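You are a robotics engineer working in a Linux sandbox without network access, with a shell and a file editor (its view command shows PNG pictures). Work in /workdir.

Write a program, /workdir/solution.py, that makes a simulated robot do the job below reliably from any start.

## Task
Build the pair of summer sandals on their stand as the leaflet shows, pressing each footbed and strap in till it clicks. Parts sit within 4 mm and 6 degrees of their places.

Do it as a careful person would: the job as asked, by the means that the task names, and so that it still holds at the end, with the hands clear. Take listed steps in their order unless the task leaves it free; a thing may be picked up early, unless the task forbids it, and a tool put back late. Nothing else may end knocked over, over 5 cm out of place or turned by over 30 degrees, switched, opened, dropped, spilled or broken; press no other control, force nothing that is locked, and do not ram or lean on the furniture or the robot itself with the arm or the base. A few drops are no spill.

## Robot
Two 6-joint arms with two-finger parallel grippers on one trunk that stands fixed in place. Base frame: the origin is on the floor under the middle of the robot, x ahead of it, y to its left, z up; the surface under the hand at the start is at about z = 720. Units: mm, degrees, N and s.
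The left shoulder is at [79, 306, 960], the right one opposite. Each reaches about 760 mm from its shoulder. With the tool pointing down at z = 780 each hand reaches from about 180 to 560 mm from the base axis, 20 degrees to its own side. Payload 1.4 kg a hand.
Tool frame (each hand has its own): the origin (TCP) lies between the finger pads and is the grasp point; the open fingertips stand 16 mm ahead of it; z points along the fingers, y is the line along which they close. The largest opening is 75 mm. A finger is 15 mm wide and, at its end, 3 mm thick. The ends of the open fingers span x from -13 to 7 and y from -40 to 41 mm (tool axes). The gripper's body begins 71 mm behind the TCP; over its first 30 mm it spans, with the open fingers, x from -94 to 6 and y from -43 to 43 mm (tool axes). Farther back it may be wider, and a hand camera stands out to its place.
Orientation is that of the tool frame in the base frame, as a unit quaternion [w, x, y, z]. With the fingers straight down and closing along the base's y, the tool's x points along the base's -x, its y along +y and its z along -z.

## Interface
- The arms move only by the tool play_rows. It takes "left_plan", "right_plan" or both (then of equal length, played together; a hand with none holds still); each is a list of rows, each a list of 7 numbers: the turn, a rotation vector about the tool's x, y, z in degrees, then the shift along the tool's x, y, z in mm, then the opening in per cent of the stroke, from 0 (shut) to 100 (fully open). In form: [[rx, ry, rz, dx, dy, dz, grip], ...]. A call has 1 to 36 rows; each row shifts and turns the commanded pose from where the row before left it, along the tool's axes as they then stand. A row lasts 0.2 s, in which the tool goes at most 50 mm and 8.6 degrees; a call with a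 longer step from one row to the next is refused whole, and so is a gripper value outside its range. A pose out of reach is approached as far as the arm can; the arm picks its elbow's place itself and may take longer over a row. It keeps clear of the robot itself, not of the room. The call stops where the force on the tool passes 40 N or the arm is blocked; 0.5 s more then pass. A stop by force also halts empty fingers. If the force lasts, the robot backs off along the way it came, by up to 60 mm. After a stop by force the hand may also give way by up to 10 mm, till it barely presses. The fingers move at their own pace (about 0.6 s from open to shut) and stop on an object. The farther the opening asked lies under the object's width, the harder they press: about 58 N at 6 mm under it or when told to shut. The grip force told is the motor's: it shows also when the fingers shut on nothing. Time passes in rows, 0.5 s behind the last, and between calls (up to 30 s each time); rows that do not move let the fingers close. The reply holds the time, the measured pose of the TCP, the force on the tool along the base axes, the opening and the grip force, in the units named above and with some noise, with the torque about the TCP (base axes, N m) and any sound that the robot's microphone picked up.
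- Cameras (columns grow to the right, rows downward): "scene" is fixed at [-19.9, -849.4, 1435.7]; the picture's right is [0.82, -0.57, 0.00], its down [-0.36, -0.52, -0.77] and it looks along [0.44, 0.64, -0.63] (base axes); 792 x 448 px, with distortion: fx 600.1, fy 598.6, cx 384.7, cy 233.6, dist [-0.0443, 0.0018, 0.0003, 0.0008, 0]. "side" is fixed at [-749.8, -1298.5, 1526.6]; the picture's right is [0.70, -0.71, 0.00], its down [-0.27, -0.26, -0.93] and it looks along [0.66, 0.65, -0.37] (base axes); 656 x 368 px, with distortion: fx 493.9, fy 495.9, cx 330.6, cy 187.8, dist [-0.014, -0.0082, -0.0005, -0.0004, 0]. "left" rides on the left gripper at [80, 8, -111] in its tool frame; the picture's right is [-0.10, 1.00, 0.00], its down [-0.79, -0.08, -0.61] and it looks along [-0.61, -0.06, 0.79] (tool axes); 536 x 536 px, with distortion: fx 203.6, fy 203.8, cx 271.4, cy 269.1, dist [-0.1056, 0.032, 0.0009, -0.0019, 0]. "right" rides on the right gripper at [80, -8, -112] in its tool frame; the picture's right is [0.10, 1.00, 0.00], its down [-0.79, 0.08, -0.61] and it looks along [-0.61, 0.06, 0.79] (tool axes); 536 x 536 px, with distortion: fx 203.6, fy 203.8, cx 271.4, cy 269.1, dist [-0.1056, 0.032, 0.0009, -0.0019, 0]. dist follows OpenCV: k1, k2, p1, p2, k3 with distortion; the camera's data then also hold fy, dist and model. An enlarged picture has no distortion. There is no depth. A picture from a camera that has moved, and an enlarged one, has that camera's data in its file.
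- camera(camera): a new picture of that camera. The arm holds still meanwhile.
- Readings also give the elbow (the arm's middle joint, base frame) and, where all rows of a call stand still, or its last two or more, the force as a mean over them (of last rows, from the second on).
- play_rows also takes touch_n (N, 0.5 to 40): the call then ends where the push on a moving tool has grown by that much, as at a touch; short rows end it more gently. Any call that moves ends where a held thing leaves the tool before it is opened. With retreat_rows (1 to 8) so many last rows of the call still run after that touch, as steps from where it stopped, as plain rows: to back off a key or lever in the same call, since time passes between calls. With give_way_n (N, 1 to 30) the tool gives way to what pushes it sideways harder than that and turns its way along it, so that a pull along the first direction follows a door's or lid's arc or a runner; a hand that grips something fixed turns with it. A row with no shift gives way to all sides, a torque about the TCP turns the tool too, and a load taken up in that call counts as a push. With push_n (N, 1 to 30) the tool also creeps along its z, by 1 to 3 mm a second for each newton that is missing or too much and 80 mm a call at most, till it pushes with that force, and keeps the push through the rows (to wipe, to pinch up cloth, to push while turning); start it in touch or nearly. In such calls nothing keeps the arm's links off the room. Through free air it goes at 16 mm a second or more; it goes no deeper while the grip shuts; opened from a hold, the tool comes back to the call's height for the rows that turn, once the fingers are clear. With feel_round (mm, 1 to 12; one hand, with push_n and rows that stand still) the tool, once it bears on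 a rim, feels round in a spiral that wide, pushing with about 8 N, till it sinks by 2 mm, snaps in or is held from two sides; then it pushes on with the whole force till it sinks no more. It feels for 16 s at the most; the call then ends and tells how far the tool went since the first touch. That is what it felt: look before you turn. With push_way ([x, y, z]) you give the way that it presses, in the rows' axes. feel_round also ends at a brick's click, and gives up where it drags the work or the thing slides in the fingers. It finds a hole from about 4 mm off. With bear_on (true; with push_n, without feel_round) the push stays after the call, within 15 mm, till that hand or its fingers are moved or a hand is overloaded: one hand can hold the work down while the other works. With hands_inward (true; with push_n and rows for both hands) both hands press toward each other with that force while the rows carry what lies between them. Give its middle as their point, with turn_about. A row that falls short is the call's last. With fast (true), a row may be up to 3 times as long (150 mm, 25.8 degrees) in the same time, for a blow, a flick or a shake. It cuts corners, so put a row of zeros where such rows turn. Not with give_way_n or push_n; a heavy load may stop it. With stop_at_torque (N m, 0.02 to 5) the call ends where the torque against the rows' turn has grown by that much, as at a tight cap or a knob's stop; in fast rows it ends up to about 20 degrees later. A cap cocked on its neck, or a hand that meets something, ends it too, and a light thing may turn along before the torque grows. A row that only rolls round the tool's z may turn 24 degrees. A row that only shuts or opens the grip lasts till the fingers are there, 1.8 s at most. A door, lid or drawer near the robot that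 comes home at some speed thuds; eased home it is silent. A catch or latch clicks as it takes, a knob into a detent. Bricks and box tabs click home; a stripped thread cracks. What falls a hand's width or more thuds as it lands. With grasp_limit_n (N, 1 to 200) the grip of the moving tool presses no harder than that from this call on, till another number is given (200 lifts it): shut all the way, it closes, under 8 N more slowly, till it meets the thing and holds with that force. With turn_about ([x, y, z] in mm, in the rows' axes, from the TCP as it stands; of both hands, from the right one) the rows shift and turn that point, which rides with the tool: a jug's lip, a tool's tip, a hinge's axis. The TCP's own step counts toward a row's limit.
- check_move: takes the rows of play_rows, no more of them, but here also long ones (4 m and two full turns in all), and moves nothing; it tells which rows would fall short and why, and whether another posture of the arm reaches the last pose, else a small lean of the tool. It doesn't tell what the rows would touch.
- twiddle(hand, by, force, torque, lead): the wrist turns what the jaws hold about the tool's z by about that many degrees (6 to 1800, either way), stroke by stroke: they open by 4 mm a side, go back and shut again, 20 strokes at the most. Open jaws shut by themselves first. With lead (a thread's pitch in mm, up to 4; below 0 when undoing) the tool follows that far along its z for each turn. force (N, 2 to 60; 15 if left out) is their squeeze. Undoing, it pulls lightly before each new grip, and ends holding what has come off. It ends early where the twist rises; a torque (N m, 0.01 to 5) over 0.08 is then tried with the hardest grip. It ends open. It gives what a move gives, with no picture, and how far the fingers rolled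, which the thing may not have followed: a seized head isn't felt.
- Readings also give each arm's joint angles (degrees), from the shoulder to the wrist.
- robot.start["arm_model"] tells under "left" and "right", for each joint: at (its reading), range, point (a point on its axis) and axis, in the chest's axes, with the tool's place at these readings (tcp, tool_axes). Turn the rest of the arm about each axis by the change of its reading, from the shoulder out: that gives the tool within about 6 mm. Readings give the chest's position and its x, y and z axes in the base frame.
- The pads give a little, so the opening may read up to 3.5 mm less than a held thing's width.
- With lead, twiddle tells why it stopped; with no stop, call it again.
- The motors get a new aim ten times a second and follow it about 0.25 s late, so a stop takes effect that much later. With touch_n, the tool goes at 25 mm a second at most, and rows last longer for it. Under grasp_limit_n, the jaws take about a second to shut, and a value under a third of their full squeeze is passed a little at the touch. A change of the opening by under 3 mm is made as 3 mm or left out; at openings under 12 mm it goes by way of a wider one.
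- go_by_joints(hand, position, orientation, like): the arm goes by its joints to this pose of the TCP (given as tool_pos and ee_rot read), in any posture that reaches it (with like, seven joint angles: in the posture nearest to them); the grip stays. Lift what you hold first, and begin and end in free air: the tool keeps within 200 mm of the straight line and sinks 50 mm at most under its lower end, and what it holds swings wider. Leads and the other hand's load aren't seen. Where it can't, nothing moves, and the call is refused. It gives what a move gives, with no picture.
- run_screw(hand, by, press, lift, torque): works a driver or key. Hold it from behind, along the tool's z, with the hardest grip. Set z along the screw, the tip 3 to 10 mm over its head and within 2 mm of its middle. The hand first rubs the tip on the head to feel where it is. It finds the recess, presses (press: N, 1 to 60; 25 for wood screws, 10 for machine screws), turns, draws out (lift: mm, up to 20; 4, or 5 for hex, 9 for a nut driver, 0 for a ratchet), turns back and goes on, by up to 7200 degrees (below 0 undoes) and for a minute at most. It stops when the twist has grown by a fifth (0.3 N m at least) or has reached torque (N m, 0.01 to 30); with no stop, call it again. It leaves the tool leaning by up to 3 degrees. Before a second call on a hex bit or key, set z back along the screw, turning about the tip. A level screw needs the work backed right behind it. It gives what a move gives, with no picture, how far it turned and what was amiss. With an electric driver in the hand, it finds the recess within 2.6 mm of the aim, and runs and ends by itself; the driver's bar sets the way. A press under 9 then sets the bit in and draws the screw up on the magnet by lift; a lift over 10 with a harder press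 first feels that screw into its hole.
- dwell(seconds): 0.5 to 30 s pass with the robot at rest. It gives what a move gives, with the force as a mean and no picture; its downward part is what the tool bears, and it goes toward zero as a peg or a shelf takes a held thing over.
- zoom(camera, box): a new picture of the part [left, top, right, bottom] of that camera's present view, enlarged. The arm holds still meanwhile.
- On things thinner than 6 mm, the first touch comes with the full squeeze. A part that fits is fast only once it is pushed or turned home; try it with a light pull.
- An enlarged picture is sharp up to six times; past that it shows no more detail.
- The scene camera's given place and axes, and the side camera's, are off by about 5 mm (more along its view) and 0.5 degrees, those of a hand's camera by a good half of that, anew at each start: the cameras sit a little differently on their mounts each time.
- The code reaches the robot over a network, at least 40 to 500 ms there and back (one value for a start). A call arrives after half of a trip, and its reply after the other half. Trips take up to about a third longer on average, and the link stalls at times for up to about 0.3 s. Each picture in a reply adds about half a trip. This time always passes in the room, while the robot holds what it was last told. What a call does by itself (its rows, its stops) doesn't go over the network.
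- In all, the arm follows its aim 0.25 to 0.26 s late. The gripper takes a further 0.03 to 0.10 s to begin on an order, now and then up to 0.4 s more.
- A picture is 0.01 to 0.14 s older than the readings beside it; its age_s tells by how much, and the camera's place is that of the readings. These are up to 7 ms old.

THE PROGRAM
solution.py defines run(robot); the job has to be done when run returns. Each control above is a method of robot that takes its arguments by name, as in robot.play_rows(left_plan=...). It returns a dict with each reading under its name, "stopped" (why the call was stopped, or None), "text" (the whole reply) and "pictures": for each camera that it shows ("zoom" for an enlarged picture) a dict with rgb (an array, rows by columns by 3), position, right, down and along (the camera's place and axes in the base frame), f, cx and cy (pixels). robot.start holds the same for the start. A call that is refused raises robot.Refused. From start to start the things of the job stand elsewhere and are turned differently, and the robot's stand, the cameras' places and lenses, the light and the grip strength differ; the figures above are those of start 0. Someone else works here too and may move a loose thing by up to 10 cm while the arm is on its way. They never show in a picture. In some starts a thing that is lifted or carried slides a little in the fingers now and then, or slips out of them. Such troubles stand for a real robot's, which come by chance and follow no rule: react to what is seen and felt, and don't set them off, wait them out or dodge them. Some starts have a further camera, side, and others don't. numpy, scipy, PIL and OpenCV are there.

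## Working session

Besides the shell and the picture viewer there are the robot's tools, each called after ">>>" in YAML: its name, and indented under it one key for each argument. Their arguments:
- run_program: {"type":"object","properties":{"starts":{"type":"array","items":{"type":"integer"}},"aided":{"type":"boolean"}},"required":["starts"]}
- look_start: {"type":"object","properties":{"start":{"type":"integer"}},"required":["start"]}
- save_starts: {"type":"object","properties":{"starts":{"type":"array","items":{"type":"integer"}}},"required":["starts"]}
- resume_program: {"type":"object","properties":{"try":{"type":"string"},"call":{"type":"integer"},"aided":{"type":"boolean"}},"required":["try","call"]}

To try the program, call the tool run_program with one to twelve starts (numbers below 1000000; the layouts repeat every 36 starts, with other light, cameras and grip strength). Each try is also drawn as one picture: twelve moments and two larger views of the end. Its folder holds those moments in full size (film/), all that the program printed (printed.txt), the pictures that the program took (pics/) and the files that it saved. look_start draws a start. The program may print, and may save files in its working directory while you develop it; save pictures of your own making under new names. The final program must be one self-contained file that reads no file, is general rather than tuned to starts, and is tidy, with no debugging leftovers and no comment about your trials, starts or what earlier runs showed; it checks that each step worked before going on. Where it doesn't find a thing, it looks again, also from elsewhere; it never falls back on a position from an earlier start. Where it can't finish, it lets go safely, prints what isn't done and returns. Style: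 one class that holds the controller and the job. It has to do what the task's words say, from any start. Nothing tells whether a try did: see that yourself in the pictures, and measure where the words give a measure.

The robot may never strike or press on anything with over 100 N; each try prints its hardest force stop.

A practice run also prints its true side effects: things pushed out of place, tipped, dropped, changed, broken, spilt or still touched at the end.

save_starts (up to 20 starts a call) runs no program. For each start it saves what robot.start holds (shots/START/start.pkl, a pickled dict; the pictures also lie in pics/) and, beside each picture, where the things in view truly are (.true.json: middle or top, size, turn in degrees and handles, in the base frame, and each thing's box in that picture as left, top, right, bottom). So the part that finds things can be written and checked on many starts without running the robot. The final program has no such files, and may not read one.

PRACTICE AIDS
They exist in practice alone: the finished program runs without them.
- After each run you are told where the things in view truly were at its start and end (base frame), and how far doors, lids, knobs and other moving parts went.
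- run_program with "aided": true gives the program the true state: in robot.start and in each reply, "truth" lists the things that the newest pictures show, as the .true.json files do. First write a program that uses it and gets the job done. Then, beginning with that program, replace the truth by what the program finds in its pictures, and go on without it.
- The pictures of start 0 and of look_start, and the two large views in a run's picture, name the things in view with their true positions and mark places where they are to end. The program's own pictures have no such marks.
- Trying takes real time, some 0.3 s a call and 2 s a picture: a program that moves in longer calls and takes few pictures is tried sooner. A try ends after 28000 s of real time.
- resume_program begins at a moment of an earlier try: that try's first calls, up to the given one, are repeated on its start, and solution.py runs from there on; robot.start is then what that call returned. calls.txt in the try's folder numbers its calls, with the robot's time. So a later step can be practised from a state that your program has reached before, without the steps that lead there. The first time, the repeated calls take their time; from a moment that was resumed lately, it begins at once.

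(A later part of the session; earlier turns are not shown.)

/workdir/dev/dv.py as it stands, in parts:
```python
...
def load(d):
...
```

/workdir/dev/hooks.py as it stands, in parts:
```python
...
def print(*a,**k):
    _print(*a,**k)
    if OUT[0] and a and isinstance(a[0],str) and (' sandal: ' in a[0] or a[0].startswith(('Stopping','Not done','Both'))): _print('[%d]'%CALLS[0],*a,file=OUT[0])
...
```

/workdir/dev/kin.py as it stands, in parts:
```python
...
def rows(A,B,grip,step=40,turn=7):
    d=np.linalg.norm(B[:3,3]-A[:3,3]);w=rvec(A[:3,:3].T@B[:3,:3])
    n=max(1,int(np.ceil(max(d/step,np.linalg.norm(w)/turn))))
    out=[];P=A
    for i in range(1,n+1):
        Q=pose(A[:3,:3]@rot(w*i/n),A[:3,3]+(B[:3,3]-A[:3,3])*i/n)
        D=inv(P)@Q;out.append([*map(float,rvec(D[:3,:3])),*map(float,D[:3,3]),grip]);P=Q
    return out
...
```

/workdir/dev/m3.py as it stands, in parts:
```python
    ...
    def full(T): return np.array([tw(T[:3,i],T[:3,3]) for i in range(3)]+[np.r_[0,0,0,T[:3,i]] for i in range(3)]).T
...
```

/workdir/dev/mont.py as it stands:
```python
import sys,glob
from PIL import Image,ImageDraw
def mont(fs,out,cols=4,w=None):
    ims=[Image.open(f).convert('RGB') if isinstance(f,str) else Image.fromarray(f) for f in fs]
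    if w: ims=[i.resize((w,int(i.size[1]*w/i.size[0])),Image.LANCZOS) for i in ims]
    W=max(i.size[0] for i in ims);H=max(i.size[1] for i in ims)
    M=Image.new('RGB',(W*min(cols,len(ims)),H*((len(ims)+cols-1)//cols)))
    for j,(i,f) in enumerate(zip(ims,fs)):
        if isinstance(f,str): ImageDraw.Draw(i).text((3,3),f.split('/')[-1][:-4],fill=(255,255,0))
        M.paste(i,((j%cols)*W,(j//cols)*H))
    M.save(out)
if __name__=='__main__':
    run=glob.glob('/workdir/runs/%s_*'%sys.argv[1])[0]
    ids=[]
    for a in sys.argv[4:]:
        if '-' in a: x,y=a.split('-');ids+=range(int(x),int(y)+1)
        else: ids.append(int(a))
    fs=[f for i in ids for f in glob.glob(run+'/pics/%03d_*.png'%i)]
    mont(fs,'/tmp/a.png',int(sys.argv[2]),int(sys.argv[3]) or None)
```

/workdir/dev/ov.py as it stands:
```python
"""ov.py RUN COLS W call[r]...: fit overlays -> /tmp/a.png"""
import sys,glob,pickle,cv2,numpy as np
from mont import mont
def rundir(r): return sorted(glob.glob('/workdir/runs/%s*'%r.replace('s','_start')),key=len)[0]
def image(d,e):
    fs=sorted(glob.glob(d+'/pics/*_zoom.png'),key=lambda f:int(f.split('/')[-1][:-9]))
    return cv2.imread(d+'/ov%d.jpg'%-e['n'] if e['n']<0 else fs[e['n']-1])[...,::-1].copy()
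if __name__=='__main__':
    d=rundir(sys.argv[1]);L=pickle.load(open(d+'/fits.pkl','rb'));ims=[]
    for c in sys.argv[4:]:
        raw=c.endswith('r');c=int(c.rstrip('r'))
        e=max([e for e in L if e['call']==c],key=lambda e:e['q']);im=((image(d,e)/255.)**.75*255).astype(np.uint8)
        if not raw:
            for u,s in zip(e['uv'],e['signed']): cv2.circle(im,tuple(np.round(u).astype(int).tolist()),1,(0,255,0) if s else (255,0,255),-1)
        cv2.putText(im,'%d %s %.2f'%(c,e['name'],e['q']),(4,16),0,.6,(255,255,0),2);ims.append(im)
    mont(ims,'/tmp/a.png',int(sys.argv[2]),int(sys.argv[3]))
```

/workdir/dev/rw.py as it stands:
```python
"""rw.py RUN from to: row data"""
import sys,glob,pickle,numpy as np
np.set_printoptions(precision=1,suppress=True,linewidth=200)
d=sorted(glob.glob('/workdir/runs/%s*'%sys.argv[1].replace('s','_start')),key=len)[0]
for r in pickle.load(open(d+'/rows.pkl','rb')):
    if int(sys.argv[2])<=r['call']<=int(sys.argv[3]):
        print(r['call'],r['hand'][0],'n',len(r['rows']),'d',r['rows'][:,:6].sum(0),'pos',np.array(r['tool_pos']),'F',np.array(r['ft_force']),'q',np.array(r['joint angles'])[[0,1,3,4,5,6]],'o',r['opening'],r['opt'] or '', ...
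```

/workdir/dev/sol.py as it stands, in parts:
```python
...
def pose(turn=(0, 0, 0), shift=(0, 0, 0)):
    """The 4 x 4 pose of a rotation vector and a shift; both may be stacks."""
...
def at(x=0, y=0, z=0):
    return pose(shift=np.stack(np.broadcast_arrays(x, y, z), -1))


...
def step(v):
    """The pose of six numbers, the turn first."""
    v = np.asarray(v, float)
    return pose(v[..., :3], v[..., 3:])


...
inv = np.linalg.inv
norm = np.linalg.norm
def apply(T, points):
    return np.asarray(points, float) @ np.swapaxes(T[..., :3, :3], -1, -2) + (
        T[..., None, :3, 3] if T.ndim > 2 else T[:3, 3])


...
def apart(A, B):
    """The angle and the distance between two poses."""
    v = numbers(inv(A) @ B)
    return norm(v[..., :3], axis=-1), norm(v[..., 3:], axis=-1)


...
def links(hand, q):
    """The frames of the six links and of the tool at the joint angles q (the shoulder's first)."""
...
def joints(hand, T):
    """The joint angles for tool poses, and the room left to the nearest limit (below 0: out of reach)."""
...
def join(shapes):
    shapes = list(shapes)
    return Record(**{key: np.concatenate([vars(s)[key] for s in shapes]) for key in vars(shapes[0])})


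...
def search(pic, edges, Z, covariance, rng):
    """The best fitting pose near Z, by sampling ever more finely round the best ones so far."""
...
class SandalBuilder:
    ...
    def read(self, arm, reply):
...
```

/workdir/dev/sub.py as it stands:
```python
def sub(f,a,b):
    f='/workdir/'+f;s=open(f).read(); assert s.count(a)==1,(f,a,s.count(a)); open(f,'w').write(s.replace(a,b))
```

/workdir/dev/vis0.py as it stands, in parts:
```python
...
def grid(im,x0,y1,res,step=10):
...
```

>>> run_program:
  starts: [2,41]
  aided: true

```text
start 2: the program ran to its end; ended at 470 s after 1291 calls; force stops 0; side effects: none; picture: runs/018_start2/film.png
truly, at the start (base frame, mm): sandal stand middle [400.0, -84.0, 740.0], turned -90.0 degrees; left cork platform middle [429.0, 127.0, 741.0], turned -90.0 degrees; right cork platform middle [430.0, -294.0, 741.0], turned -90.0 degrees; left footbed middle [431.0, -421.0, 735.0], turned -90.0 degrees; red toe strap middle [366.0, -504.0, 739.0], turned -155.0 degrees; white middle strap middle [258.0, 298.0, 763.0], turned -90.0 degrees; blue instep strap middle [261.0, -339.0, 773.0], turned -90.0 degrees; right footbed middle [428.0, 253.0, 735.0], turned -90.0 degrees; red toe strap middle [438.0, 334.0, 755.0], turned 0.0 degrees; white middle strap middle [513.0, -606.0, 730.0], turned 23.0 degrees; blue instep strap middle [259.0, 171.0, 773.0], turned -90.0 degrees; floral shorts middle [359.0, 469.0, 754.0], its own corners (two of the hem, then the upper outer ends) [[349.0, 423.0, 721.0], [478.0, 432.0, 721.0], [477.0, 536.0, 725.0], [329.0, 562.0, 722.0]], the middle of its top edge [435.0, 489.0, 721.0], 18% lying open; teal felt board middle [395.0, -84.0, 728.0], turned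 -90.0 degrees
truly, at the end (base frame, mm): sandal stand middle [400.0, -84.0, 740.0], turned -90.0 degrees; left cork platform middle [429.0, 127.0, 741.0], turned -90.0 degrees; right cork platform middle [430.0, -294.0, 741.0], turned -90.0 degrees; left footbed middle [431.0, -421.0, 735.0], turned -90.0 degrees; red toe strap middle [366.0, -504.0, 739.0], turned -155.0 degrees; white middle strap middle [258.0, 298.0, 763.0], turned -90.0 degrees; blue instep strap middle [261.0, -339.0, 773.0], turned -90.0 degrees; right footbed middle [428.0, 253.0, 735.0], turned -90.0 degrees; red toe strap middle [438.0, 334.0, 755.0], turned 0.0 degrees; white middle strap middle [513.0, -606.0, 730.0], turned 23.0 degrees; blue instep strap middle [259.0, 171.0, 773.0], turned -90.0 degrees; floral shorts middle [359.0, 469.0, 754.0], its own corners (two of the hem, then the upper outer ends) [[349.0, 423.0, 721.0], [478.0, 432.0, 721.0], [477.0, 536.0, 725.0], [329.0, 562.0, 722.0]], the middle of its top edge [435.0, 489.0, 721.0], 18% lying open

start 41: the program ran to its end; ended at 468 s after 1264 calls; force stops 0; side effects: none; picture: runs/018_start41/film.png
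truly, at the start (base frame, mm): sandal stand middle [497.0, 23.0, 740.0], turned 180.0 degrees; left cork platform middle [481.0, 227.0, 741.0], turned -90.0 degrees; right cork platform middle [481.0, -194.0, 741.0], turned -90.0 degrees; left footbed middle [481.0, -320.0, 735.0], turned -90.0 degrees; red toe strap middle [429.0, -409.0, 739.0], turned -151.0 degrees; white middle strap middle [307.0, 368.0, 739.0], turned 18.0 degrees; blue instep strap middle [311.0, -239.0, 773.0], turned -90.0 degrees; right footbed middle [480.0, 354.0, 735.0], turned -90.0 degrees; red toe strap middle [260.0, 287.0, 732.0], turned 90.0 degrees; white middle strap middle [304.0, -409.0, 735.0], turned -12.0 degrees; blue instep strap middle [310.0, 271.0, 773.0], turned -90.0 degrees; teal felt board middle [446.0, 17.0, 728.0], turned -90.0 degrees
truly, at the end (base frame, mm): sandal stand middle [497.0, 23.0, 740.0], turned 180.0 degrees; left cork platform middle [481.0, 227.0, 741.0], turned -90.0 degrees; right cork platform middle [481.0, -194.0, 741.0], turned -90.0 degrees; left footbed middle [481.0, -320.0, 735.0], turned -90.0 degrees; red toe strap middle [429.0, -409.0, 739.0], turned -151.0 degrees; white middle strap middle [307.0, 368.0, 739.0], turned 18.0 degrees; blue instep strap middle [311.0, -239.0, 773.0], turned -90.0 degrees; right footbed middle [480.0, 354.0, 735.0], turned -90.0 degrees; red toe strap middle [260.0, 287.0, 732.0], turned 90.0 degrees; white middle strap middle [304.0, -409.0, 735.0], turned -12.0 degrees; blue instep strap middle [310.0, 271.0, 773.0], turned -90.0 degrees; floral shorts middle [409.0, 569.0, 754.0], its own corners (two of the hem, then the upper outer ends) [[399.0, 523.0, 721.0], [528.0, 532.0, 721.0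], [527.0, 636.0, 725.0], [379.0, 662.0, 722.0]], the middle of its top edge [485.0, 589.0, 721.0], 18% lying open
```

```bash
cd /workdir && cut -c1-200 runs/018_start*/log.txt | head -12; python3 - <<'E'
import pickle,re,collections,glob
D=sum((pickle.load(open(f,'rb')) for f in glob.glob('runs/018*/body.pkl')),[])
print(collections.Counter((re.search(r'\(row \d+: ([^;]*)',d[2]) or [0,d[2][:60]])[1] for d in D))
print([d[2] for d in D if 'short' in d[2]][:3])
E
```

```text
1289 420.0513446331024
calls 2 cpu 9
left [0. 0. 0. 0. 0. 0. 0. 0. 0. 0. 0. 0. 0. 0. 0. 0. 0. 0. 0. 0. 0. 0. 0. 0. 0. 0. 0. 0.]
right [0. 0. 0. 0. 0. 0. 0. 0. 0. 0. 0. 0. 0. 0. 0. 0. 0. 0. 0. 0. 0. 0. 0. 0. 0. 0. 0. 0.]
1262 420.22215270996094
calls 2 cpu 9
left [0. 0. 0. 0. 0. 0. 0. 0. 0. 0. 0. 0. 0. 0. 0. 0. 0. 0. 0. 0. 0. 0. 0. 0. 0. 0. 0. 0.]
right [0. 0. 0. 0. 0. 0. 0. 0. 0. 0. 0. 0. 0. 0. 0. 0. 0. 0. 0. 0. 0. 0. 0. 0. 0. 0. 0. 0.]
Counter({'every row is in reach': 1610, "the arm would meet the robot's body": 904, 'the arm would meet the other arm': 37})
["left hand would fall short: row 36 (row 36: the arm would meet the robot's body; short by 3.0 mm and 3.0 degrees; no clear posture reaches the last pose from here; it does with the tool turned by [7.0, 1.0, 13.0] degrees about the base axes)", "right hand would fall short: row 19, 20, 21, 22, 23, 24, 25, 26, 27, 28, 29, 30, 31, 32, 33, 34, 35, 36 (row 19: the arm would meet the robot's body; short by 5.0 mm and 6.0 degrees; no clear posture reaches the last pose from here)", 'right hand would fall short: row 34, 35, 36 (row 34: the arm would meet the other arm; short by 31.0 mm and 2.0 degrees; no clear posture reaches the last pose from here)']
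```

```bash
cd /workdir/dev && cat > body.py <<'E'
import pickle,re,glob,numpy as np
from sol import *
np.set_printoptions(precision=1,suppress=True,linewidth=170)
D=sum((pickle.load(open(f,'rb')) for f in glob.glob('../runs/018*/body.pkl')),[])
B=[];FREE=[]
for hand,Q,text,grip in D:
    m=re.search(r'\(row (\d+): ([^;]*); short by (\S+) mm and (\S+) deg',text)
    if not m: FREE+=[(hand,q,grip) for q in Q[-12::3]]+[(hand,Q[-1],grip)];continue
    k=int(m[1]);T=links(hand,Q[k-1:k+1])[-1];a,d=apart(*T);f=np.clip(1-(float(m[3])*d+25*float(m[4])*a)/(d*d+25*a*a),0,1)
    FREE+=[(hand,q,grip) for q in Q[max(k-7,0):k:2]]
    if 'body' in m[2]: B.append((hand,Q[k-1]+f*(Q[k]-Q[k-1]),grip))
def frames(L): return np.array([np.array(links('left',q)) if h=='left' else np.diag([1,-1,1,1])@np.array(links(h,q))@np.diag([1,-1,1,1]) for h,q,g in L])
FB,FF=frames(B),frames(FREE)
if __name__=='__main__':
    import matplotlib;matplotlib.use('Agg');import matplotlib.pyplot as P
    f,ax=P.subplots(2,4,figsize=(16,9))
    for i,(n,k,p) in enumerate((('wristpitch',3,(0,0,0)),('wrist',4,(0,0,0)),('motor',6,(-44,0,-110)),('cam',6,(80,8,-111)))):
        for F,c in((FF,'c'),(FB,'r')):
            x=apply(F[:,k],[p])[:,0];s=(np.abs(x[:,1])<380)
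            ax[0,i].plot(x[s,0],x[s,2],c+'.',ms=2);s=(x[:,2]<960)&(x[:,2]>830);ax[1,i].plot(x[s,0],x[s,1],c+'.',ms=2)
        ax[0,i].set_title(n);ax[0,i].set_xlim(0,400);ax[0,i].set_ylim(700,1200);ax[1,i].set_xlim(0,400);ax[0,i].grid();ax[1,i].grid()
    P.tight_layout();P.savefig('/tmp/a.png',dpi=80)
E
python3 body.py && echo ok
```

```text
Traceback (most recent call last):
  File "/workdir/dev/body.py", line 15, in <module>
    import matplotlib;matplotlib.use('Agg');import matplotlib.pyplot as P
    ^^^^^^^^^^^^^^^^^
ModuleNotFoundError: No module named 'matplotlib'
```

```bash
cd /workdir/dev && python3 - <<'E'
s=open('body.py').read();s=s[:s.index("    import matplotlib")]+'''    M=np.full((900,1400,3),255,np.uint8)
    for i,(n,k,p) in enumerate((('wristpitch',3,(0,0,0)),('wrist',4,(0,0,0)),('motor',6,(-44,0,-110)),('cam',6,(80,8,-111)))):
        for g in range(0,350,50): M[:,i*350+g]=200 if g else 0
        for z in range(700,1200,50): M[1150-z if z<1150 else 0]=200
        for F,c in((FF,(220,180,0)),(FB,(0,0,255))):
            for x in apply(F[:,k],[p])[:,0]:
                if not 0<x[0]<350: continue
                if abs(x[1])<380 and x[2]<1150: cv2.circle(M,(int(i*350+x[0]),int(1150-x[2])),1,c,-1)
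                if 830<x[2]<960 and -300<x[1]<590: cv2.circle(M,(int(i*350+x[0]),int(750-x[1]/2)),1,c,-1)
        cv2.putText(M,n,(i*350+5,15),0,.6,(0,0,0))
    cv2.imwrite('/tmp/a.png',M)
'''
open('body.py','w').write(s)
E
python3 body.py && echo ok
```

```text
ok
```

View /tmp/a.png

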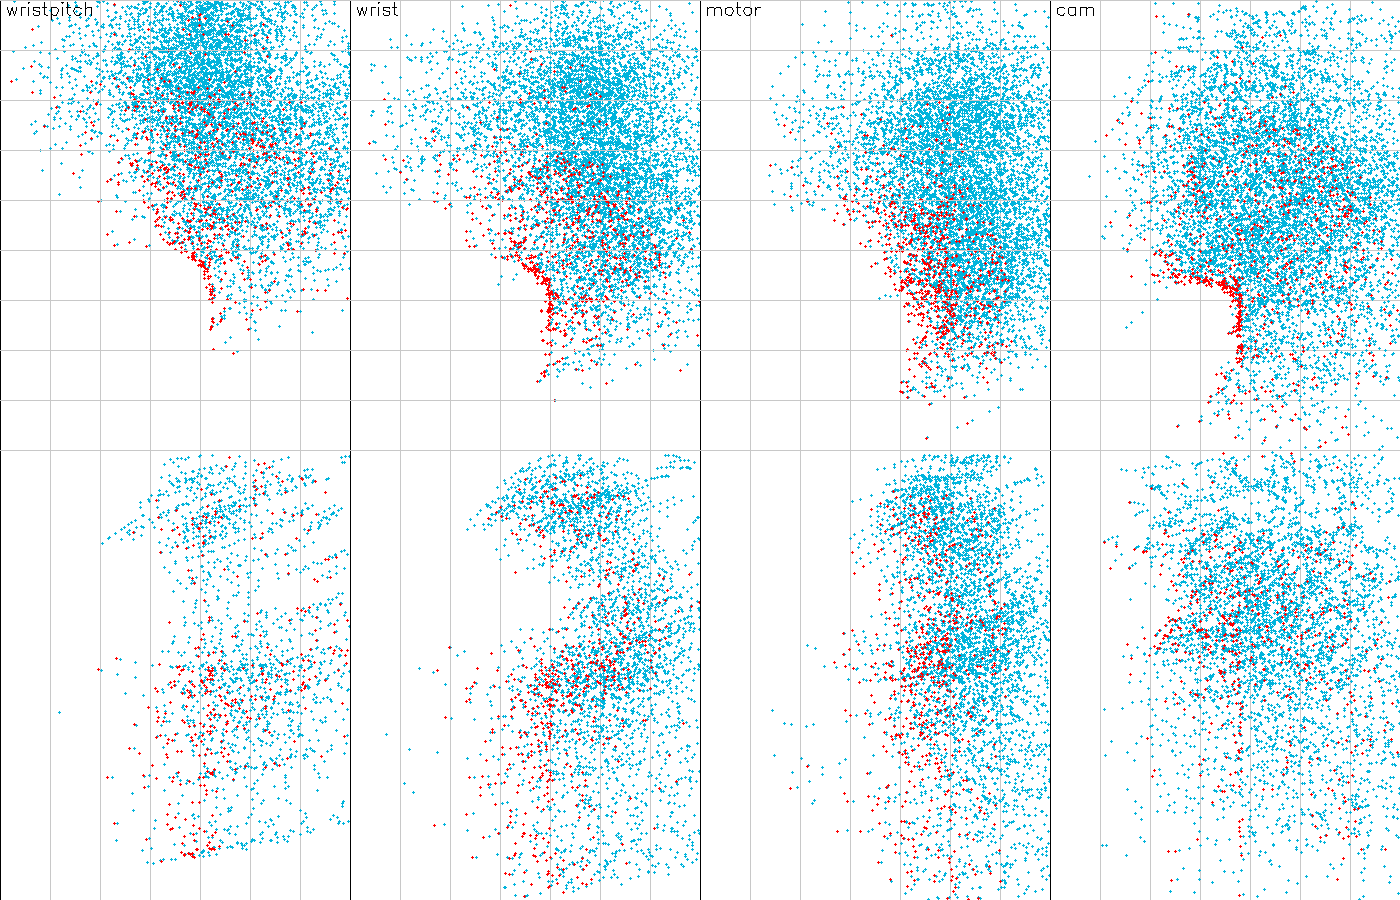

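```bash
cd /workdir/dev && cat > body2.py <<'E'
from body import *
from scipy.optimize import least_squares
def box(p,x,y,z0,z1):
    d=np.stack([p[...,0]-x,np.abs(p[...,1])-y,np.maximum(p[...,2]-z1,z0-p[...,2])],-1)
    return norm(np.maximum(d,0),axis=-1)+np.minimum(d.max(-1),0)
PT=[(3,(0,0,0)),(4,(0,0,0)),(6,(80,8,-111)),(2,(200,0,50)),(6,(-44,0,-110)),(6,(0,0,0)),(3,(45,0,-74))]
def gaps(F,v):
    out=[]
    for i,(k,p) in enumerate(PT):
        x=apply(F[:,k],[np.array(p)+v[14+3*i:17+3*i]])[:,0];r=v[7+i]
        out.append(box(x,*v[:4])-r)
        out.append(np.hypot(np.hypot(x[:,0]-60,x[:,1]-300),np.maximum(x[:,2]-v[5],0))-v[4]-r)
        out.append(np.hypot(x[:,0],x[:,1])-v[6]-r)
    return np.array(out).T
v0=np.r_[150,400,780,830,50,960,40,60,50,40,50,50,20,40,np.zeros(21)]
def res(v): return np.r_[gaps(FB,v).min(1),2*np.minimum(gaps(FF,v).min(1),0),0.1*(v-v0)]
v=least_squares(res,v0,loss='cauchy',f_scale=3).x
print(v[:14],'\n',v[14:].reshape(-1,3));g=gaps(FB,v);print(np.percentile(g.min(1),[1,5,25,50,75,90,95,99]),np.bincount(g.argmin(1),minlength=21).reshape(-1,3).T,np.percentile(gaps(FF,v).min(1),[0,.1,1]))
bad=np.nonzero(g.min(1)>12)[0];print(len(bad))
for i in bad[:14]: print(B[i][1],FB[i,6,:3,3],apply(FB[i,6],(80,8,-111)),round(g[i].min()))
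E
python3 body2.py
```

```text
[161.2 427.4 795.6 854.9  51.3 980.6 -17.   48.3  31.3  18.1  37.7  66.1  20.7 -13.1] 
 [[  1.1  -3.4  -0.9]
 [ -2.3  -0.8   7.4]
 [  4.7   0.2 -10. ]
 [ 10.   -4.4  -1.5]
 [ 11.4  -0.4  50.5]
 [ -3.9 -28.1   1.5]
 [-17.7 -22.5 -54.9]]
[-14.8  -5.1  -0.2   1.9   6.4  14.6  19.6  24.8] [[ 65 130 200   4 348  48  19]
 [  0   3  62   0  21   0   0]
 [  4   0   0   0   0   0   0]] [-57.1 -23.8  -3. ]
124
[  5.5   8.1 166.8  -7.6  92.4 -97.8] [260.9 331.2 751.4] [261.3 405.1 866.9] 13
[-11.8 -11.7 144.   38.   99.3   8.1] [237.3 358.2 855. ] [146.2 317.5 948.9] 12
[ 38.5   3.  156.4  -5.   76.9 -77.8] [277.  132.9 789.6] [304.2 242.7 867. ] 21
[-35.8  21.3 138.9  47.8  55.7  70.8] [260.2 286.7 836.6] [285.  307.4 969.8] 19
[ 56.6   0.6 143.1  38.3 125.5 -54.1] [265.9 215.6 874.3] [ 239.7  241.1 1006.3] 20
[  78.4   32.2  130.5  -54.1  118.5 -109.4] [ 271.  -151.9  917.2] [258.7 -37.5 991.7] 13
[ 34.6  30.8 155.8 -45.7  40.8 -82.4] [266.8  39.4 765.4] [336.4 157.2 772.8] 23
[ 30.6 -35.7 144.9  42.  126.2  29.7] [264.7 272.9 938.5] [133.4 243.7 964.6] 18
[ 46.8  27.5 131.3   8.7  59.5 -86.1] [255.5  23.9 752.9] [340.7 116.7 807. ] 21
[ 61.6  28.  132.1  75.6 159.3  61.4] [247.8 251.2 905.2] [114.7 229.7 929.8] 17
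[ 56.   -5.2 146.8  57.4 137.5  69.7] [200.1 261.3 868.2] [ 77.1 210.1 900.3] 12
[ 60.7  36.5 127.6  79.8 147.3 -59. ] [284.6 227.5 915.4] [283.5 119.3 999.5] 23
[-48.4  50.5 126.7  59.9  41.   46.6] [266.6 312.1 825.1] [270.4 390.7 937.4] 14
[ 31.9 -24.8 144.6  68.8 110.8 -72.2] [202.  327.4 919.8] [ 222.7  354.6 1052.5] 14
```

```bash
cd /workdir/dev && cat > body3.py <<'E'
from body import *
from scipy.optimize import least_squares
import sys
def box(p,x,y,z0,z1):
    d=np.stack([p[...,0]-x,np.abs(p[...,1])-y,np.maximum(p[...,2]-z1,z0-p[...,2])],-1)
    return norm(np.maximum(d,0),axis=-1)+np.minimum(d.max(-1),0)
PT=[(3,(0,0,0),48),(4,(0,0,7),33),(6,(84,8,-120),18),(6,(-44,0,-150),35),(6,(-44,70,-90),22),(6,(-44,-70,-90),22),(6,(-85,0,-90),20),(6,(-20,0,-30),20),(3,(45,0,-74),35),(2,(150,0,50),35)]
def gaps(F,v):
    out=[]
    for i,(k,p,r) in enumerate(PT):
        w=v[8+4*i:12+4*i];x=F[:,k,:3]@np.r_[p+w[:3],1];r=r+w[3]
        out.append(box(x,*v[:4])-r)
        out.append(box(x-(0,300,0),v[4],v[5],0,v[6])-r)
    return np.array(out).T
v0=np.r_[160,427,795,855,110,50,980,0,np.zeros(4*len(PT))]
FF=FF[::2]
def res(v): return np.r_[gaps(FB,v).min(1),2*np.minimum(gaps(FF,v).min(1),0),0.1*(v-v0)]
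v=least_squares(res,v0,loss='cauchy',f_scale=4,max_nfev=40).x
print(v[:8]);g=gaps(FB,v);c=np.bincount(g.argmin(1),minlength=2*len(PT)).reshape(-1,2)
for i,(k,p,r) in enumerate(PT): print(k,v[8+4*i:12+4*i]+np.r_[p,r],c[i])
print(np.percentile(g.min(1),[1,5,25,50,75,90,95,99]),np.percentile(gaps(FF,v).min(1),[0,.1,1]))
E
time python3 body3.py
```

```text
[ 158.8  425.8  797.   853.8   96.7   45.4 1010.2    0. ]
3 [ 1.5 -3.4 -0.8 51.2] [72  0]
4 [-1.4 -1.3  9.7 32.9] [107   0]
6 [  85.     7.9 -121.5   20.5] [203  60]
6 [ -44.2    0.6 -149.8   36. ] [28  5]
6 [-24.3  16.4 -55.6  55.5] [114   6]
6 [-84.9 -48.5 -63.1  20.5] [116  12]
6 [-77.8  -4.6 -94.1  26.6] [20  0]
6 [-20.1 -24.2 -47.8  46.7] [139   4]
3 [ 70.6   3.5 -78.2  34.7] [18  0]
2 [150.    0.6  50.4  34.3] [0 0]
[-7.5 -4.4 -0.6  1.   3.4 10.7 19.  27.3] [-46.8 -27.7  -2.2]
real	0m23.532s
user	0m27.118s
sys	0m0.076s
```

```bash
cd /workdir; python3 dev/rw.py 016s7 174 195 | cut -c1-190; echo; python3 dev/rw.py 016s7 466 484 | cut -c1-200
```

```text
177 r n 3 d [-0.7 -0.3  0.1  5.2  0.3 18.6] pos [461.7 -66.2 789.1] F [ 0.4  0.4 -0.9] q [30.3 48.5 79.  39.9 97.9 31.3] o 53.7   
178 r n 1 d [-0.   0.4  0.1  3.8  1.2  4.8] pos [460.6 -64.7 785.5] F [ 0.1  1.  -1.2] q [30.5 48.7 79.7 38.8 98.  31.5] o 53.7   
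179 r n 1 d [0.1 0.4 0.1 2.2 0.  2.3] pos [457.6 -64.1 779.8] F [-1.9 -0.2 -1. ] q [30.7 49.4 79.7 38.9 97.9 32. ] o 53.7   
180 r n 1 d [-0.1 -0.1 -0.1 -1.3 -0.4 -1.5] pos [458.  -64.6 780.1] F [ 0.  -0.7 -1.3] q [30.5 49.3 79.7 38.9 97.7 31.9] o 53.7   
181 r n 1 d [ 0.  -0.1 -0.2 -0.9  0.  -1.4] pos [457.6 -64.7 780. ] F [-1.7 -0.6 -0.5] q [30.5 49.4 79.6 39.1 97.7 32. ] o 53.7   
182 r n 1 d [-0.  -0.1 -0.1 -1.3  0.1 -1.4] pos [460.2 -64.6 782.2] F [-2.9 -1.1 -0.4] q [30.4 49.4 79.1 39.3 97.7 31.6] o 53.7   
183 r n 1 d [-0.  -0.1  0.   1.2 -0.1 -0.2] pos [458.5 -63.6 781.9] F [ 0.7  0.4 -1.9] q [30.6 49.3 79.2 39.3 97.7 31.6] o 53.7   
186 r n 1 d [ 0.1 -0.3  0.2 -0.5 -0.9 -0.3] pos [457.9 -65.  781. ] F [ 1.3  0.8 -2. ] q [30.6 49.2 79.7 39.  98.  31.6] o 53.7   
187 r n 1 d [-0.  -0.3  0.3 -1.2  0.2 -0.9] pos [458.1 -65.3 780.8] F [-1.2  0.2 -2.1] q [30.5 49.3 79.7 39.1 97.9 32. ] o 53.7   
188 r n 1 d [-0.  -0.3 -0.1 -1.   0.5 -1.1] pos [458.5 -63.7 782.7] F [-1.3 -1.6 -0.9] q [30.7 48.8 80.  38.6 98.1 32. ] o 53.7   
189 r n 1 d [ 0.1  0.2 -0.1 -0.4 -0.8  0.4] pos [458.9 -65.2 783. ] F [-0.4 -0.5 -1.5] q [30.6 48.8 80.  38.7 98.2 31.9] o 53.7   
190 r n 1 d [ 0.   0.2 -0.   0.   0.4  0.5] pos [459.8 -64.1 785.3] F [-1.3 -1.1 -1.7] q [30.5 48.9 79.2 39.5 98.  31.8] o 53.7   
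191 r n 1 d [ 0.1 -0.  -0.1  1.2 -0.5  2.1] pos [460.8 -62.8 785.8] F [ 0.9  0.8 -0.5] q [30.7 48.9 79.2 39.2 98.1 31.9] o 53.7   
192 r n 8 d [ 0.3  0.3  0.   7.  -1.7 20.3] pos [459.  -65.4 767.6] F [-0.5 -0.5 -0.2] q [30.5 50.3 81.  36.1 98.1 31.8] o 53.7 {'touch_n': 8}  
195 r n 1 d [-0.1 -0.2  0.1 -0.9 -0.9 -3.1] pos [459.1 -65.4 767.8] F [0.3 0.3 0. ] q [30.5 50.2 81.1 36.  98.1 31.8] o 53.7   

466 r n 1 d [-0.1  0.   0.2 -0.3  0.6 -0.3] pos [585.1 -53.9 816. ] F [ 0.2 -0.1 -1. ] q [ 35.5  61.8 105.7 -64.6 142.2  97.1] o 2.7   
467 r n 1 d [ 0.3 -0.1 -0.5 -0.3 -1.7 -0.1] pos [584.8 -54.5 814.8] F [-0.7 -0.1 -0.5] q [ 35.5  61.8 105.7 -64.2 142.2  96.9] o 2.7   
468 r n 1 d [ 0.2 -0.  -0.   0.2 -0.7 -0.1] pos [584.6 -54.3 814.3] F [ 0.3 -1.2 -0.8] q [ 35.5  61.8 105.7 -64.1 142.2  96.9] o 2.7   
473 r n 1 d [ 0.2 -0.1 -0.  -0.5 -0.2  0.4] pos [583.9 -54.4 811.4] F [ 1.7  0.8 -2.2] q [ 35.5  61.8 105.8 -63.2 142.1  97.3] o 2.7   
474 r n 1 d [-0.2 -0.1  0.3 -0.4  2.1  0.5] pos [583.2 -55.3 810.5] F [-2.3 -0.9  1.2] q [ 35.6  61.7 105.9 -62.8 142.5  97.7] o 2.7   
475 r n 1 d [-0.4  0.1  0.2  0.5  2.9  0.7] pos [584.4 -55.4 814.4] F [-1.6 -0.5  1.7] q [ 35.5  61.7 105.9 -63.9 142.5  97. ] o 2.7   
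476 r n 1 d [ 0.2  0.1  0.   0.5 -0.3  0.2] pos [585.1 -55.  814.6] F [-1.  -0.5  0.7] q [ 35.5  61.7 105.7 -63.5 142.4  97.2] o 2.7   
477 r n 5 d [  0.1   0.2  -0.1   0.8 -12.8   1.5] pos [586.6 -54.6 808.3] F [ 0.  -0.3  0.7] q [ 35.3  63.4 104.7 -65.  142.1  97. ] o 2.7 {'touch_n': 8}  
482 r n 1 d [-0.5  0.1  0.5  0.3  6.8  0.8] pos [587.1 -55.1 809.2] F [ 0.5  0.2 -0.2] q [ 35.3  63.3 104.7 -65.  142.2  97.2] o 2.7   
483 r n 1 d [ 0.  0. -0.  0. -0.  0.] pos [587.2 -54.7 808.9] F [ 0.  -0.8  0.3] q [ 35.2  63.3 104.8 -65.  141.7  97.2] o 20.7   
484 r n 5 d [  0.    0.2   0.2  -8.    0.1 -28.4] pos [559.7 -54.6 810.8] F [ 0.6  0.8 -0.6] q [ 37.4  60.5 111.6 -67.9 143.7  97.9] o 20.7   
```

```bash
cd /workdir/dev && cat > drift.py <<'E'
import pickle,glob,json,sys,numpy as np
from sol import *
from ov import rundir
np.set_printoptions(precision=2,suppress=True,linewidth=170)
d=rundir(sys.argv[1]);L=pickle.load(open(d+'/fits.pkl','rb'));R={r['call']:r for r in pickle.load(open(d+'/rows.pkl','rb'))}
fs=sorted(glob.glob(d+'/pics/*_zoom.json'),key=lambda f:int(f.split('/')[-1][:-10]));out=[];seen=set()
for e in L:
    if e['n']<0 or e['call'] in seen or e['n']>len(fs): continue
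    seen.add(e['call']);j=json.load(open(fs[e['n']-1]));q,_,_,mount=e['arms'][e['hand']=='right']
    C=at(*j['position']);C[:3,:3]=np.c_[j['right'],j['down'],j['along']];T=C@inv(mount)
    last=max([c for c,r in R.items() if c<e['call'] and r['hand']==e['hand']],default=0)
    out.append((e['call'],e['call']-last,len(R[last]['rows']) if last else 0,*apart(links(e['hand'],q)[-1],T)))
o=np.array(out)
for name,s in(('1 row',o[:,2]==1),('2-9',(o[:,2]>1)&(o[:,2]<10)),('long',o[:,2]>=10)): print(name,s.sum(),np.percentile(o[s,3],[50,90,100]),np.percentile(o[s,4],[50,90,100]))
print(o[(o[:,0]>170)&(o[:,0]<200)])
E
python3 drift.py 016s7
```

```text
1 row 37 [0.12 0.21 0.36] [0.51 0.83 1.06]
2-9 96 [0.16 0.22 0.24] [0.53 1.07 2.34]
long 146 [0.11 0.17 0.33] [0.59 1.01 1.7 ]
[[171.     1.     7.     0.08   0.26]
 [173.     1.    12.     0.07   0.26]
 [174.     2.    12.     0.08   0.26]
 [175.     3.    12.     0.08   0.26]
 [176.     4.    12.     0.08   0.24]
 [184.     1.     1.     0.09   0.34]
 [185.     2.     1.     0.09   0.31]
 [193.     1.     8.     0.05   0.2 ]
 [194.     2.     8.     0.05   0.2 ]]
```

```bash
cd /workdir/dev && cat > fr.py <<'E'
import pickle,glob,json,sys,numpy as np,gzip
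from sol import *
from ov import rundir
np.set_printoptions(precision=2,suppress=True,linewidth=170)
def series(run,hand,upto=1e9):
    d=rundir(run);R=pickle.load(open(d+'/rows.pkl','rb'));L=pickle.load(open(d+'/fits.pkl','rb'))
    C=links(hand,L[0]['arms'][hand=='right'][0])[-1];out=[]
    for r in R:
        if r['hand']!=hand: continue
        if r['stopped'] or r['call']>upto: break
        for row in r['rows']: C=C@step(row[:6])
        w,x,y,z=r['ee_rot'];T=pose(Rotation.from_quat([x,y,z,w]).as_rotvec(degrees=True),r['tool_pos'])
        out.append(Record(call=r['call'],c=joints(hand,C)[0],q=joints(hand,T)[0],n=len(r['rows']),F=r['ft_force'],C=C,T=T,o=r['opening']))
    return out
if __name__=='__main__':
    S=series(sys.argv[1],sys.argv[2])
    for a,b in zip(S,S[1:]):
        if int(sys.argv[3])<=b.call<=int(sys.argv[4]): print(b.call,'%2d'%b.n,'dc',' '.join('%5.2f'%v for v in np.clip(b.c-a.c,-9,9)),' q-c',' '.join('%5.2f'%v for v in b.q-b.c),b.F)
E
python3 fr.py 016s7 right 150 209; python3 fr.py 016s7 left 622 640
```

```text
163 33 dc  9.00  9.00 -7.39 -9.00  4.35  9.00  q-c -0.10 -0.42  0.67  0.03 -0.01 -0.02 [-0.4, -0.4, 0.7]
165  4 dc -0.12  3.00  1.71 -4.64 -0.05 -0.16  q-c -0.06 -0.43  0.30  0.08 -0.04  0.06 [-0.7, 0.2, 1.0]
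166  1 dc  0.26  0.20  0.13 -0.27 -0.30 -0.00  q-c  0.02 -0.36  0.34  0.14  0.25  0.06 [-2.2, -0.9, 1.5]
167  1 dc -0.01 -0.01 -0.00 -0.10 -0.29  0.00  q-c -0.07 -0.51  0.58 -0.16  0.14  0.11 [0.6, 0.4, 0.0]
168  4 dc  0.09  2.65  0.65 -3.11  0.04 -0.04  q-c  0.01 -0.33  0.45 -0.03  0.13 -0.02 [-2.6, -0.3, 0.6]
169  1 dc  0.00  0.00  0.00  0.00  0.00  0.00  q-c  0.02 -0.39  0.49 -0.24  0.19 -0.02 [0.7, 0.5, 0.5]
170  7 dc  0.00 -4.65 -1.94  6.36  0.05 -0.01  q-c  0.02  0.68  1.15 -0.08  0.10 -0.06 [0.2, 0.3, -1.4]
172 12 dc  9.00  3.69 -9.00  7.21  4.28  9.00  q-c -0.14 -0.13  1.20  0.21 -0.52 -0.39 [-0.5, -1.0, -0.9]
177  3 dc -0.14  1.20  2.56 -4.37 -0.48 -0.12  q-c -0.07 -0.07  0.79  0.53 -0.19 -0.25 [0.4, 0.4, -0.9]
178  1 dc  0.19  0.57  0.32 -0.51 -0.17  0.36  q-c -0.07 -0.38  0.88  0.34 -0.08 -0.42 [0.1, 1.0, -1.2]
179  1 dc  0.04  0.35  0.01  0.04 -0.13  0.21  q-c  0.09 -0.10  1.08  0.13  0.03 -0.03 [-1.9, -0.2, -1.0]
180  1 dc -0.12 -0.16 -0.13  0.16 -0.11 -0.26  q-c  0.06 -0.05  1.37 -0.20 -0.08  0.09 [0.0, -0.7, -1.3]
181  1 dc  0.00 -0.06 -0.27  0.30  0.07 -0.16  q-c  0.09  0.07  1.53 -0.30 -0.11  0.29 [-1.7, -0.6, -0.5]
182  1 dc -0.02 -0.12 -0.18  0.14  0.03 -0.18  q-c -0.01  0.38  0.81  0.14 -0.13  0.11 [-2.9, -1.1, -0.4]
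183  1 dc  0.07 -0.27  0.54 -0.33  0.03  0.10  q-c  0.13  0.48  0.65  0.26 -0.12  0.11 [0.7, 0.4, -1.9]
186  1 dc -0.04 -0.24  0.36 -0.31  0.25  0.16  q-c  0.14  0.65  0.64  0.40 -0.19 -0.10 [1.3, 0.8, -2.0]
187  1 dc -0.01 -0.18  0.08 -0.17  0.10  0.20  q-c  0.05  0.79  0.69  0.44 -0.36  0.06 [-1.2, 0.2, -2.1]
188  1 dc  0.07 -0.15 -0.03 -0.07  0.16 -0.09  q-c  0.21  0.51  1.08  0.03 -0.29  0.21 [-1.3, -1.6, -0.9]
189  1 dc -0.11  0.20 -0.33  0.32 -0.03 -0.13  q-c  0.18  0.23  1.47 -0.24 -0.19  0.19 [-0.4, -0.5, -1.5]
190  1 dc  0.00  0.26 -0.38  0.28 -0.08 -0.01  q-c  0.15  0.16  0.90  0.38 -0.34  0.21 [-1.3, -1.1, -1.7]
191  1 dc  0.02  0.11  0.38 -0.44  0.10 -0.02  q-c  0.24  0.02  0.49  0.53 -0.34  0.20 [0.9, 0.8, -0.5]
192  8 dc -0.08  2.16  1.29 -3.03  0.03  0.02  q-c  0.17 -0.74  1.15  0.36 -0.35  0.15 [-0.5, -0.5, -0.2]
195  1 dc -0.09 -0.67  0.49 -0.09 -0.02 -0.06  q-c  0.25 -0.07  0.61  0.50 -0.33  0.20 [0.3, 0.3, 0.0]
196  1 dc  0.00  0.00  0.00  0.00  0.00 -0.00  q-c  0.25 -0.06  0.60  0.24 -0.32  0.18 [0.1, 0.6, 0.3]
197  6 dc -0.05 -3.22 -1.52  4.48  0.00 -0.07  q-c  0.23  0.31  0.67 -0.03 -0.27  0.17 [0.0, 0.7, 0.3]
198  4 dc -0.01 -2.47 -2.10  4.47  0.06 -0.03  q-c  0.19  0.08  0.93 -0.55 -0.39  0.11 [-0.5, -1.7, -0.2]
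199  1 dc  0.00  0.00  0.00  0.00  0.00  0.00  q-c  0.29  0.11  0.76 -0.26  0.08  0.17 [1.1, 0.6, 0.2]
201 25 dc -9.00 -9.00  9.00 -9.00 -9.00 -9.00  q-c  0.23  0.26  0.08  0.43  0.23  0.17 [1.0, 0.1, -0.4]
203  4 dc -0.10  4.45  2.01 -6.86 -0.17  0.04  q-c  0.08 -0.45  0.08  0.35  0.05 -0.11 [0.0, 0.6, 0.5]
204  1 dc  0.02  0.39  0.46 -0.47  0.19 -0.08  q-c  0.15 -0.39  0.43 -0.34 -0.00 -0.10 [2.0, -0.3, -1.1]
205  4 dc -0.01  3.62  0.20 -3.43  0.13  0.02  q-c  0.04 -0.45  0.51 -0.26 -0.13 -0.13 [-1.9, -0.5, 1.1]
206  1 dc  0.08  0.18 -0.01 -0.25  0.09  0.01  q-c  0.05 -0.39  0.43  0.08 -0.16 -0.07 [-0.3, 0.1, 0.5]
207  1 dc  0.00 -0.01  0.06 -0.33  0.04 -0.05  q-c  0.13 -0.34  0.28  0.19  0.13 -0.15 [0.1, 0.4, 0.1]
208  1 dc  0.00  0.00  0.00  0.00  0.00  0.00  q-c  0.06 -0.26  0.43 -0.25 -0.00 -0.05 [0.4, 0.1, 0.3]
625 20 dc  9.00 -1.80  2.81 -9.00  9.00  9.00  q-c -0.29  1.04 -1.76  1.04 -0.11 -0.26 [-0.8, 0.9, -0.9]
628  6 dc -0.10  1.18  2.69 -3.71 -0.54  0.06  q-c -0.18  0.74 -1.69  0.94  0.12 -0.34 [-0.9, 0.5, 0.6]
629  1 dc  0.11  0.21  0.24 -0.04 -0.05 -0.09  q-c -0.21  0.45 -0.37 -0.16  0.13 -0.14 [0.6, -0.1, 0.1]
630  1 dc  0.05  0.26 -0.99  0.86 -0.02 -0.17  q-c -0.23  0.23 -0.11 -0.43  0.24 -0.21 [-0.4, 1.1, 0.3]
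631  3 dc  0.05  0.75  0.45 -0.93 -0.11  0.04  q-c -0.21  0.92 -1.98  1.16  0.21 -0.24 [-0.4, 0.6, 0.0]
632  3 dc  0.03  3.30  1.75  3.77 -0.04 -0.01  q-c -0.25 -2.61 -2.81 -3.18  0.19 -0.34 [0.2, -0.6, 8.6]
633  3 dc  0.02  2.06  1.10  2.35 -0.03 -0.01  q-c -0.25 -4.39 -4.24 -5.11  0.29 -0.19 [-0.9, 0.7, 13.5]
634  3 dc  0.02  2.06  1.10  2.35 -0.03 -0.01  q-c -0.17 -6.45 -4.88 -7.49  0.57 -0.34 [0.2, 0.5, 18.1]
635  4 dc -0.06 -7.43 -3.95 -8.47  0.09  0.04  q-c -0.26  0.73 -1.16  0.35  0.32 -0.43 [-2.9, 1.3, 0.4]
636  4 dc -0.05 -1.22 -3.39  4.61 -0.03 -0.03  q-c -0.21  1.60 -1.72  0.91  0.40 -0.36 [-0.1, -0.8, -0.9]
637 36 dc -9.00 -9.00  9.00  9.00 -1.29 -4.08  q-c  0.60  0.92 -0.94 -0.16  0.28  0.24 [1.1, 0.8, 0.4]
638  7 dc -4.01 -3.89  3.29  2.29  0.12 -0.22  q-c  0.91  0.31 -0.24 -0.45  0.40  0.55 [0.2, 1.4, 0.4]
```

```bash
cd /workdir/dev; python3 ov.py 016s2 3 500 703 705 610r 814 621r 746r; python3 lg.py 016s2 880 1100 | cut -c1-200 | grep -v OVERV | tail -22
```

```text
[929 t=1865] LOCATE white strap
[929 t=1865] CONFIRM white strap r:ws.32/96!14 r:ws.45/61!24 r:ws.35/58!14 r:ws.38/41!15 sure False
FOUND white strap [517.1 -165.7 735.5] off truth [21. -35.7 -39.7]
[947 t=1888] CONFIRM white strap r:ws.00/0 r:ws.25/40!13 r:ws.36/26!26 sure False
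FOUND white strap [510.9 -157.6 732.7] off truth [8.3 -8.4 -23.8]
[959 t=1915] CONFIRM white strap r:ws.52/76!15 r:ws.54/77!17 r:ws.22/100!10 r:ws.21/106!8 r:ws.30/59!19 r:ws.27/64!19 sure False
FOUND white strap [189. -217.4 744.9] off truth [-317.9 -74.3 -9.8]
[972 t=1943] CONFIRM white strap r:ws.48/83!13 r:ws.49/87!15 r:ws.37/77!5 r:ws.48/83!5 r:ws.14/120 r:ws.48/67!23 sure False
FOUND white strap [190.8 -299.2 740.3] off truth [-315.7 -157.2 -14.4]
[985 t=1966] CONFIRM white strap r:ws.36/97!4 r:ws.40/94!54 r:ws.36/105!20 r:ws.44/92!51 sure False
FOUND white strap [520.3 -147.8 735.3] off truth [10.9 -4.1 -19.6]
[996 t=1988] CONFIRM white strap r:ws.88/35!35 r:ws.16/54!11 r:ws.26/60!17 r:ws.20/63!8 r:ws.36/107!20 sure False
FOUND white strap [512.9 -133.4 744.1] off truth [21.6 11.2 -34.9]
[1009 t=2013] CONFIRM white strap r:ws.32/135!26 r:ws.53/120!28 r:ws.39/135!8 r:ws.82/168!22 r:BO.91/54 sure True
[1015 t=2033] TAKE right white strap at [492.8 -138.3 783.3] w 2.6 toolz [1. 0. -10.] cost 3.4 q [12. 54. 69. 51. 87. 12.] r:ws.81/155 s0.9(1) s0.9(1) r:ws.87/148
[1024 t=2052] PUT right white strap REST [356.9 176.8 738.3] opening 2.4 toolz [7. 3. -7.] cost 0 q [58. 52. 93. -2. 112. 31.] r:ws.54/130 r:ws.55/127 s0.8(5) r:ws.82/181!3
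[1040 t=2082] TAKE left white strap at [358.3 177.6 739.3] w 2.6 toolz [0. -1. -10.] cost 1.2 q [21. 40. 106. 30. 86. -49.] l:ws.86/152 s0.7(1) s0.6(3) l:ws.86/133
[1053 t=2115] PUT left white strap REST [322. 77.6 738.2] opening 3.1 toolz [1. 0. -10.] cost 0 q [31. 34. 118. 23. 92. 34.] l:ws.81/133 s0.6(1) l:ws.85/154
[1064 t=2134] TAKE left white strap at [321.7 78. 738.6] w 2.6 toolz [1. -0. -10.] cost 1.2 q [30. 33. 119. 22. 92. 34.] l:ws.84/154 s0.6(1) s0.7(2) l:ws.79/129
[1074 t=2147] PUT left white strap REST [350. 148.2 738.2] opening 3.1 toolz [1. -0. -10.] cost 0 q [19. 36. 114. 24. 90. 4.] l:ws.84/132 s0.6(3) l:ws.84/156
[1087 t=2166] TAKE left white strap at [350.4 148.4 738.8] w 2.6 toolz [1. -0. -10.] cost 1.2 q [18. 36. 114. 24. 89. 4.] l:ws.84/154 s0.4(2) s0.9(3) l:ws.84/132
[1099 t=2181] PUT left white strap REST [342.4 119.9 738.1] opening 3.1 toolz [1. -0. -10.] cost 0 q [23. 35. 117. 23. 91. 20.]Traceback (most recent call last):
  File "/workdir/dev/ov.py", line 12, in <module>
    e=max([e for e in L if e['call']==c],key=lambda e:e['q']);im=((image(d,e)/255.)**.75*255).astype(np.uint8)
ValueError: max() iterable argument is empty
```

```bash
cd /workdir/dev && python3 - <<'E'
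from sub import sub
sub('dev/ov.py',"c=int(c.rstrip('r'))","c=int(c.rstrip('r'));c=min((e['call'] for e in L),key=lambda k:abs(k-c))")
E
python3 ov.py 016s2 3 500 703 705 610r 812 621r 996 && echo ok
```

```text
ok
```

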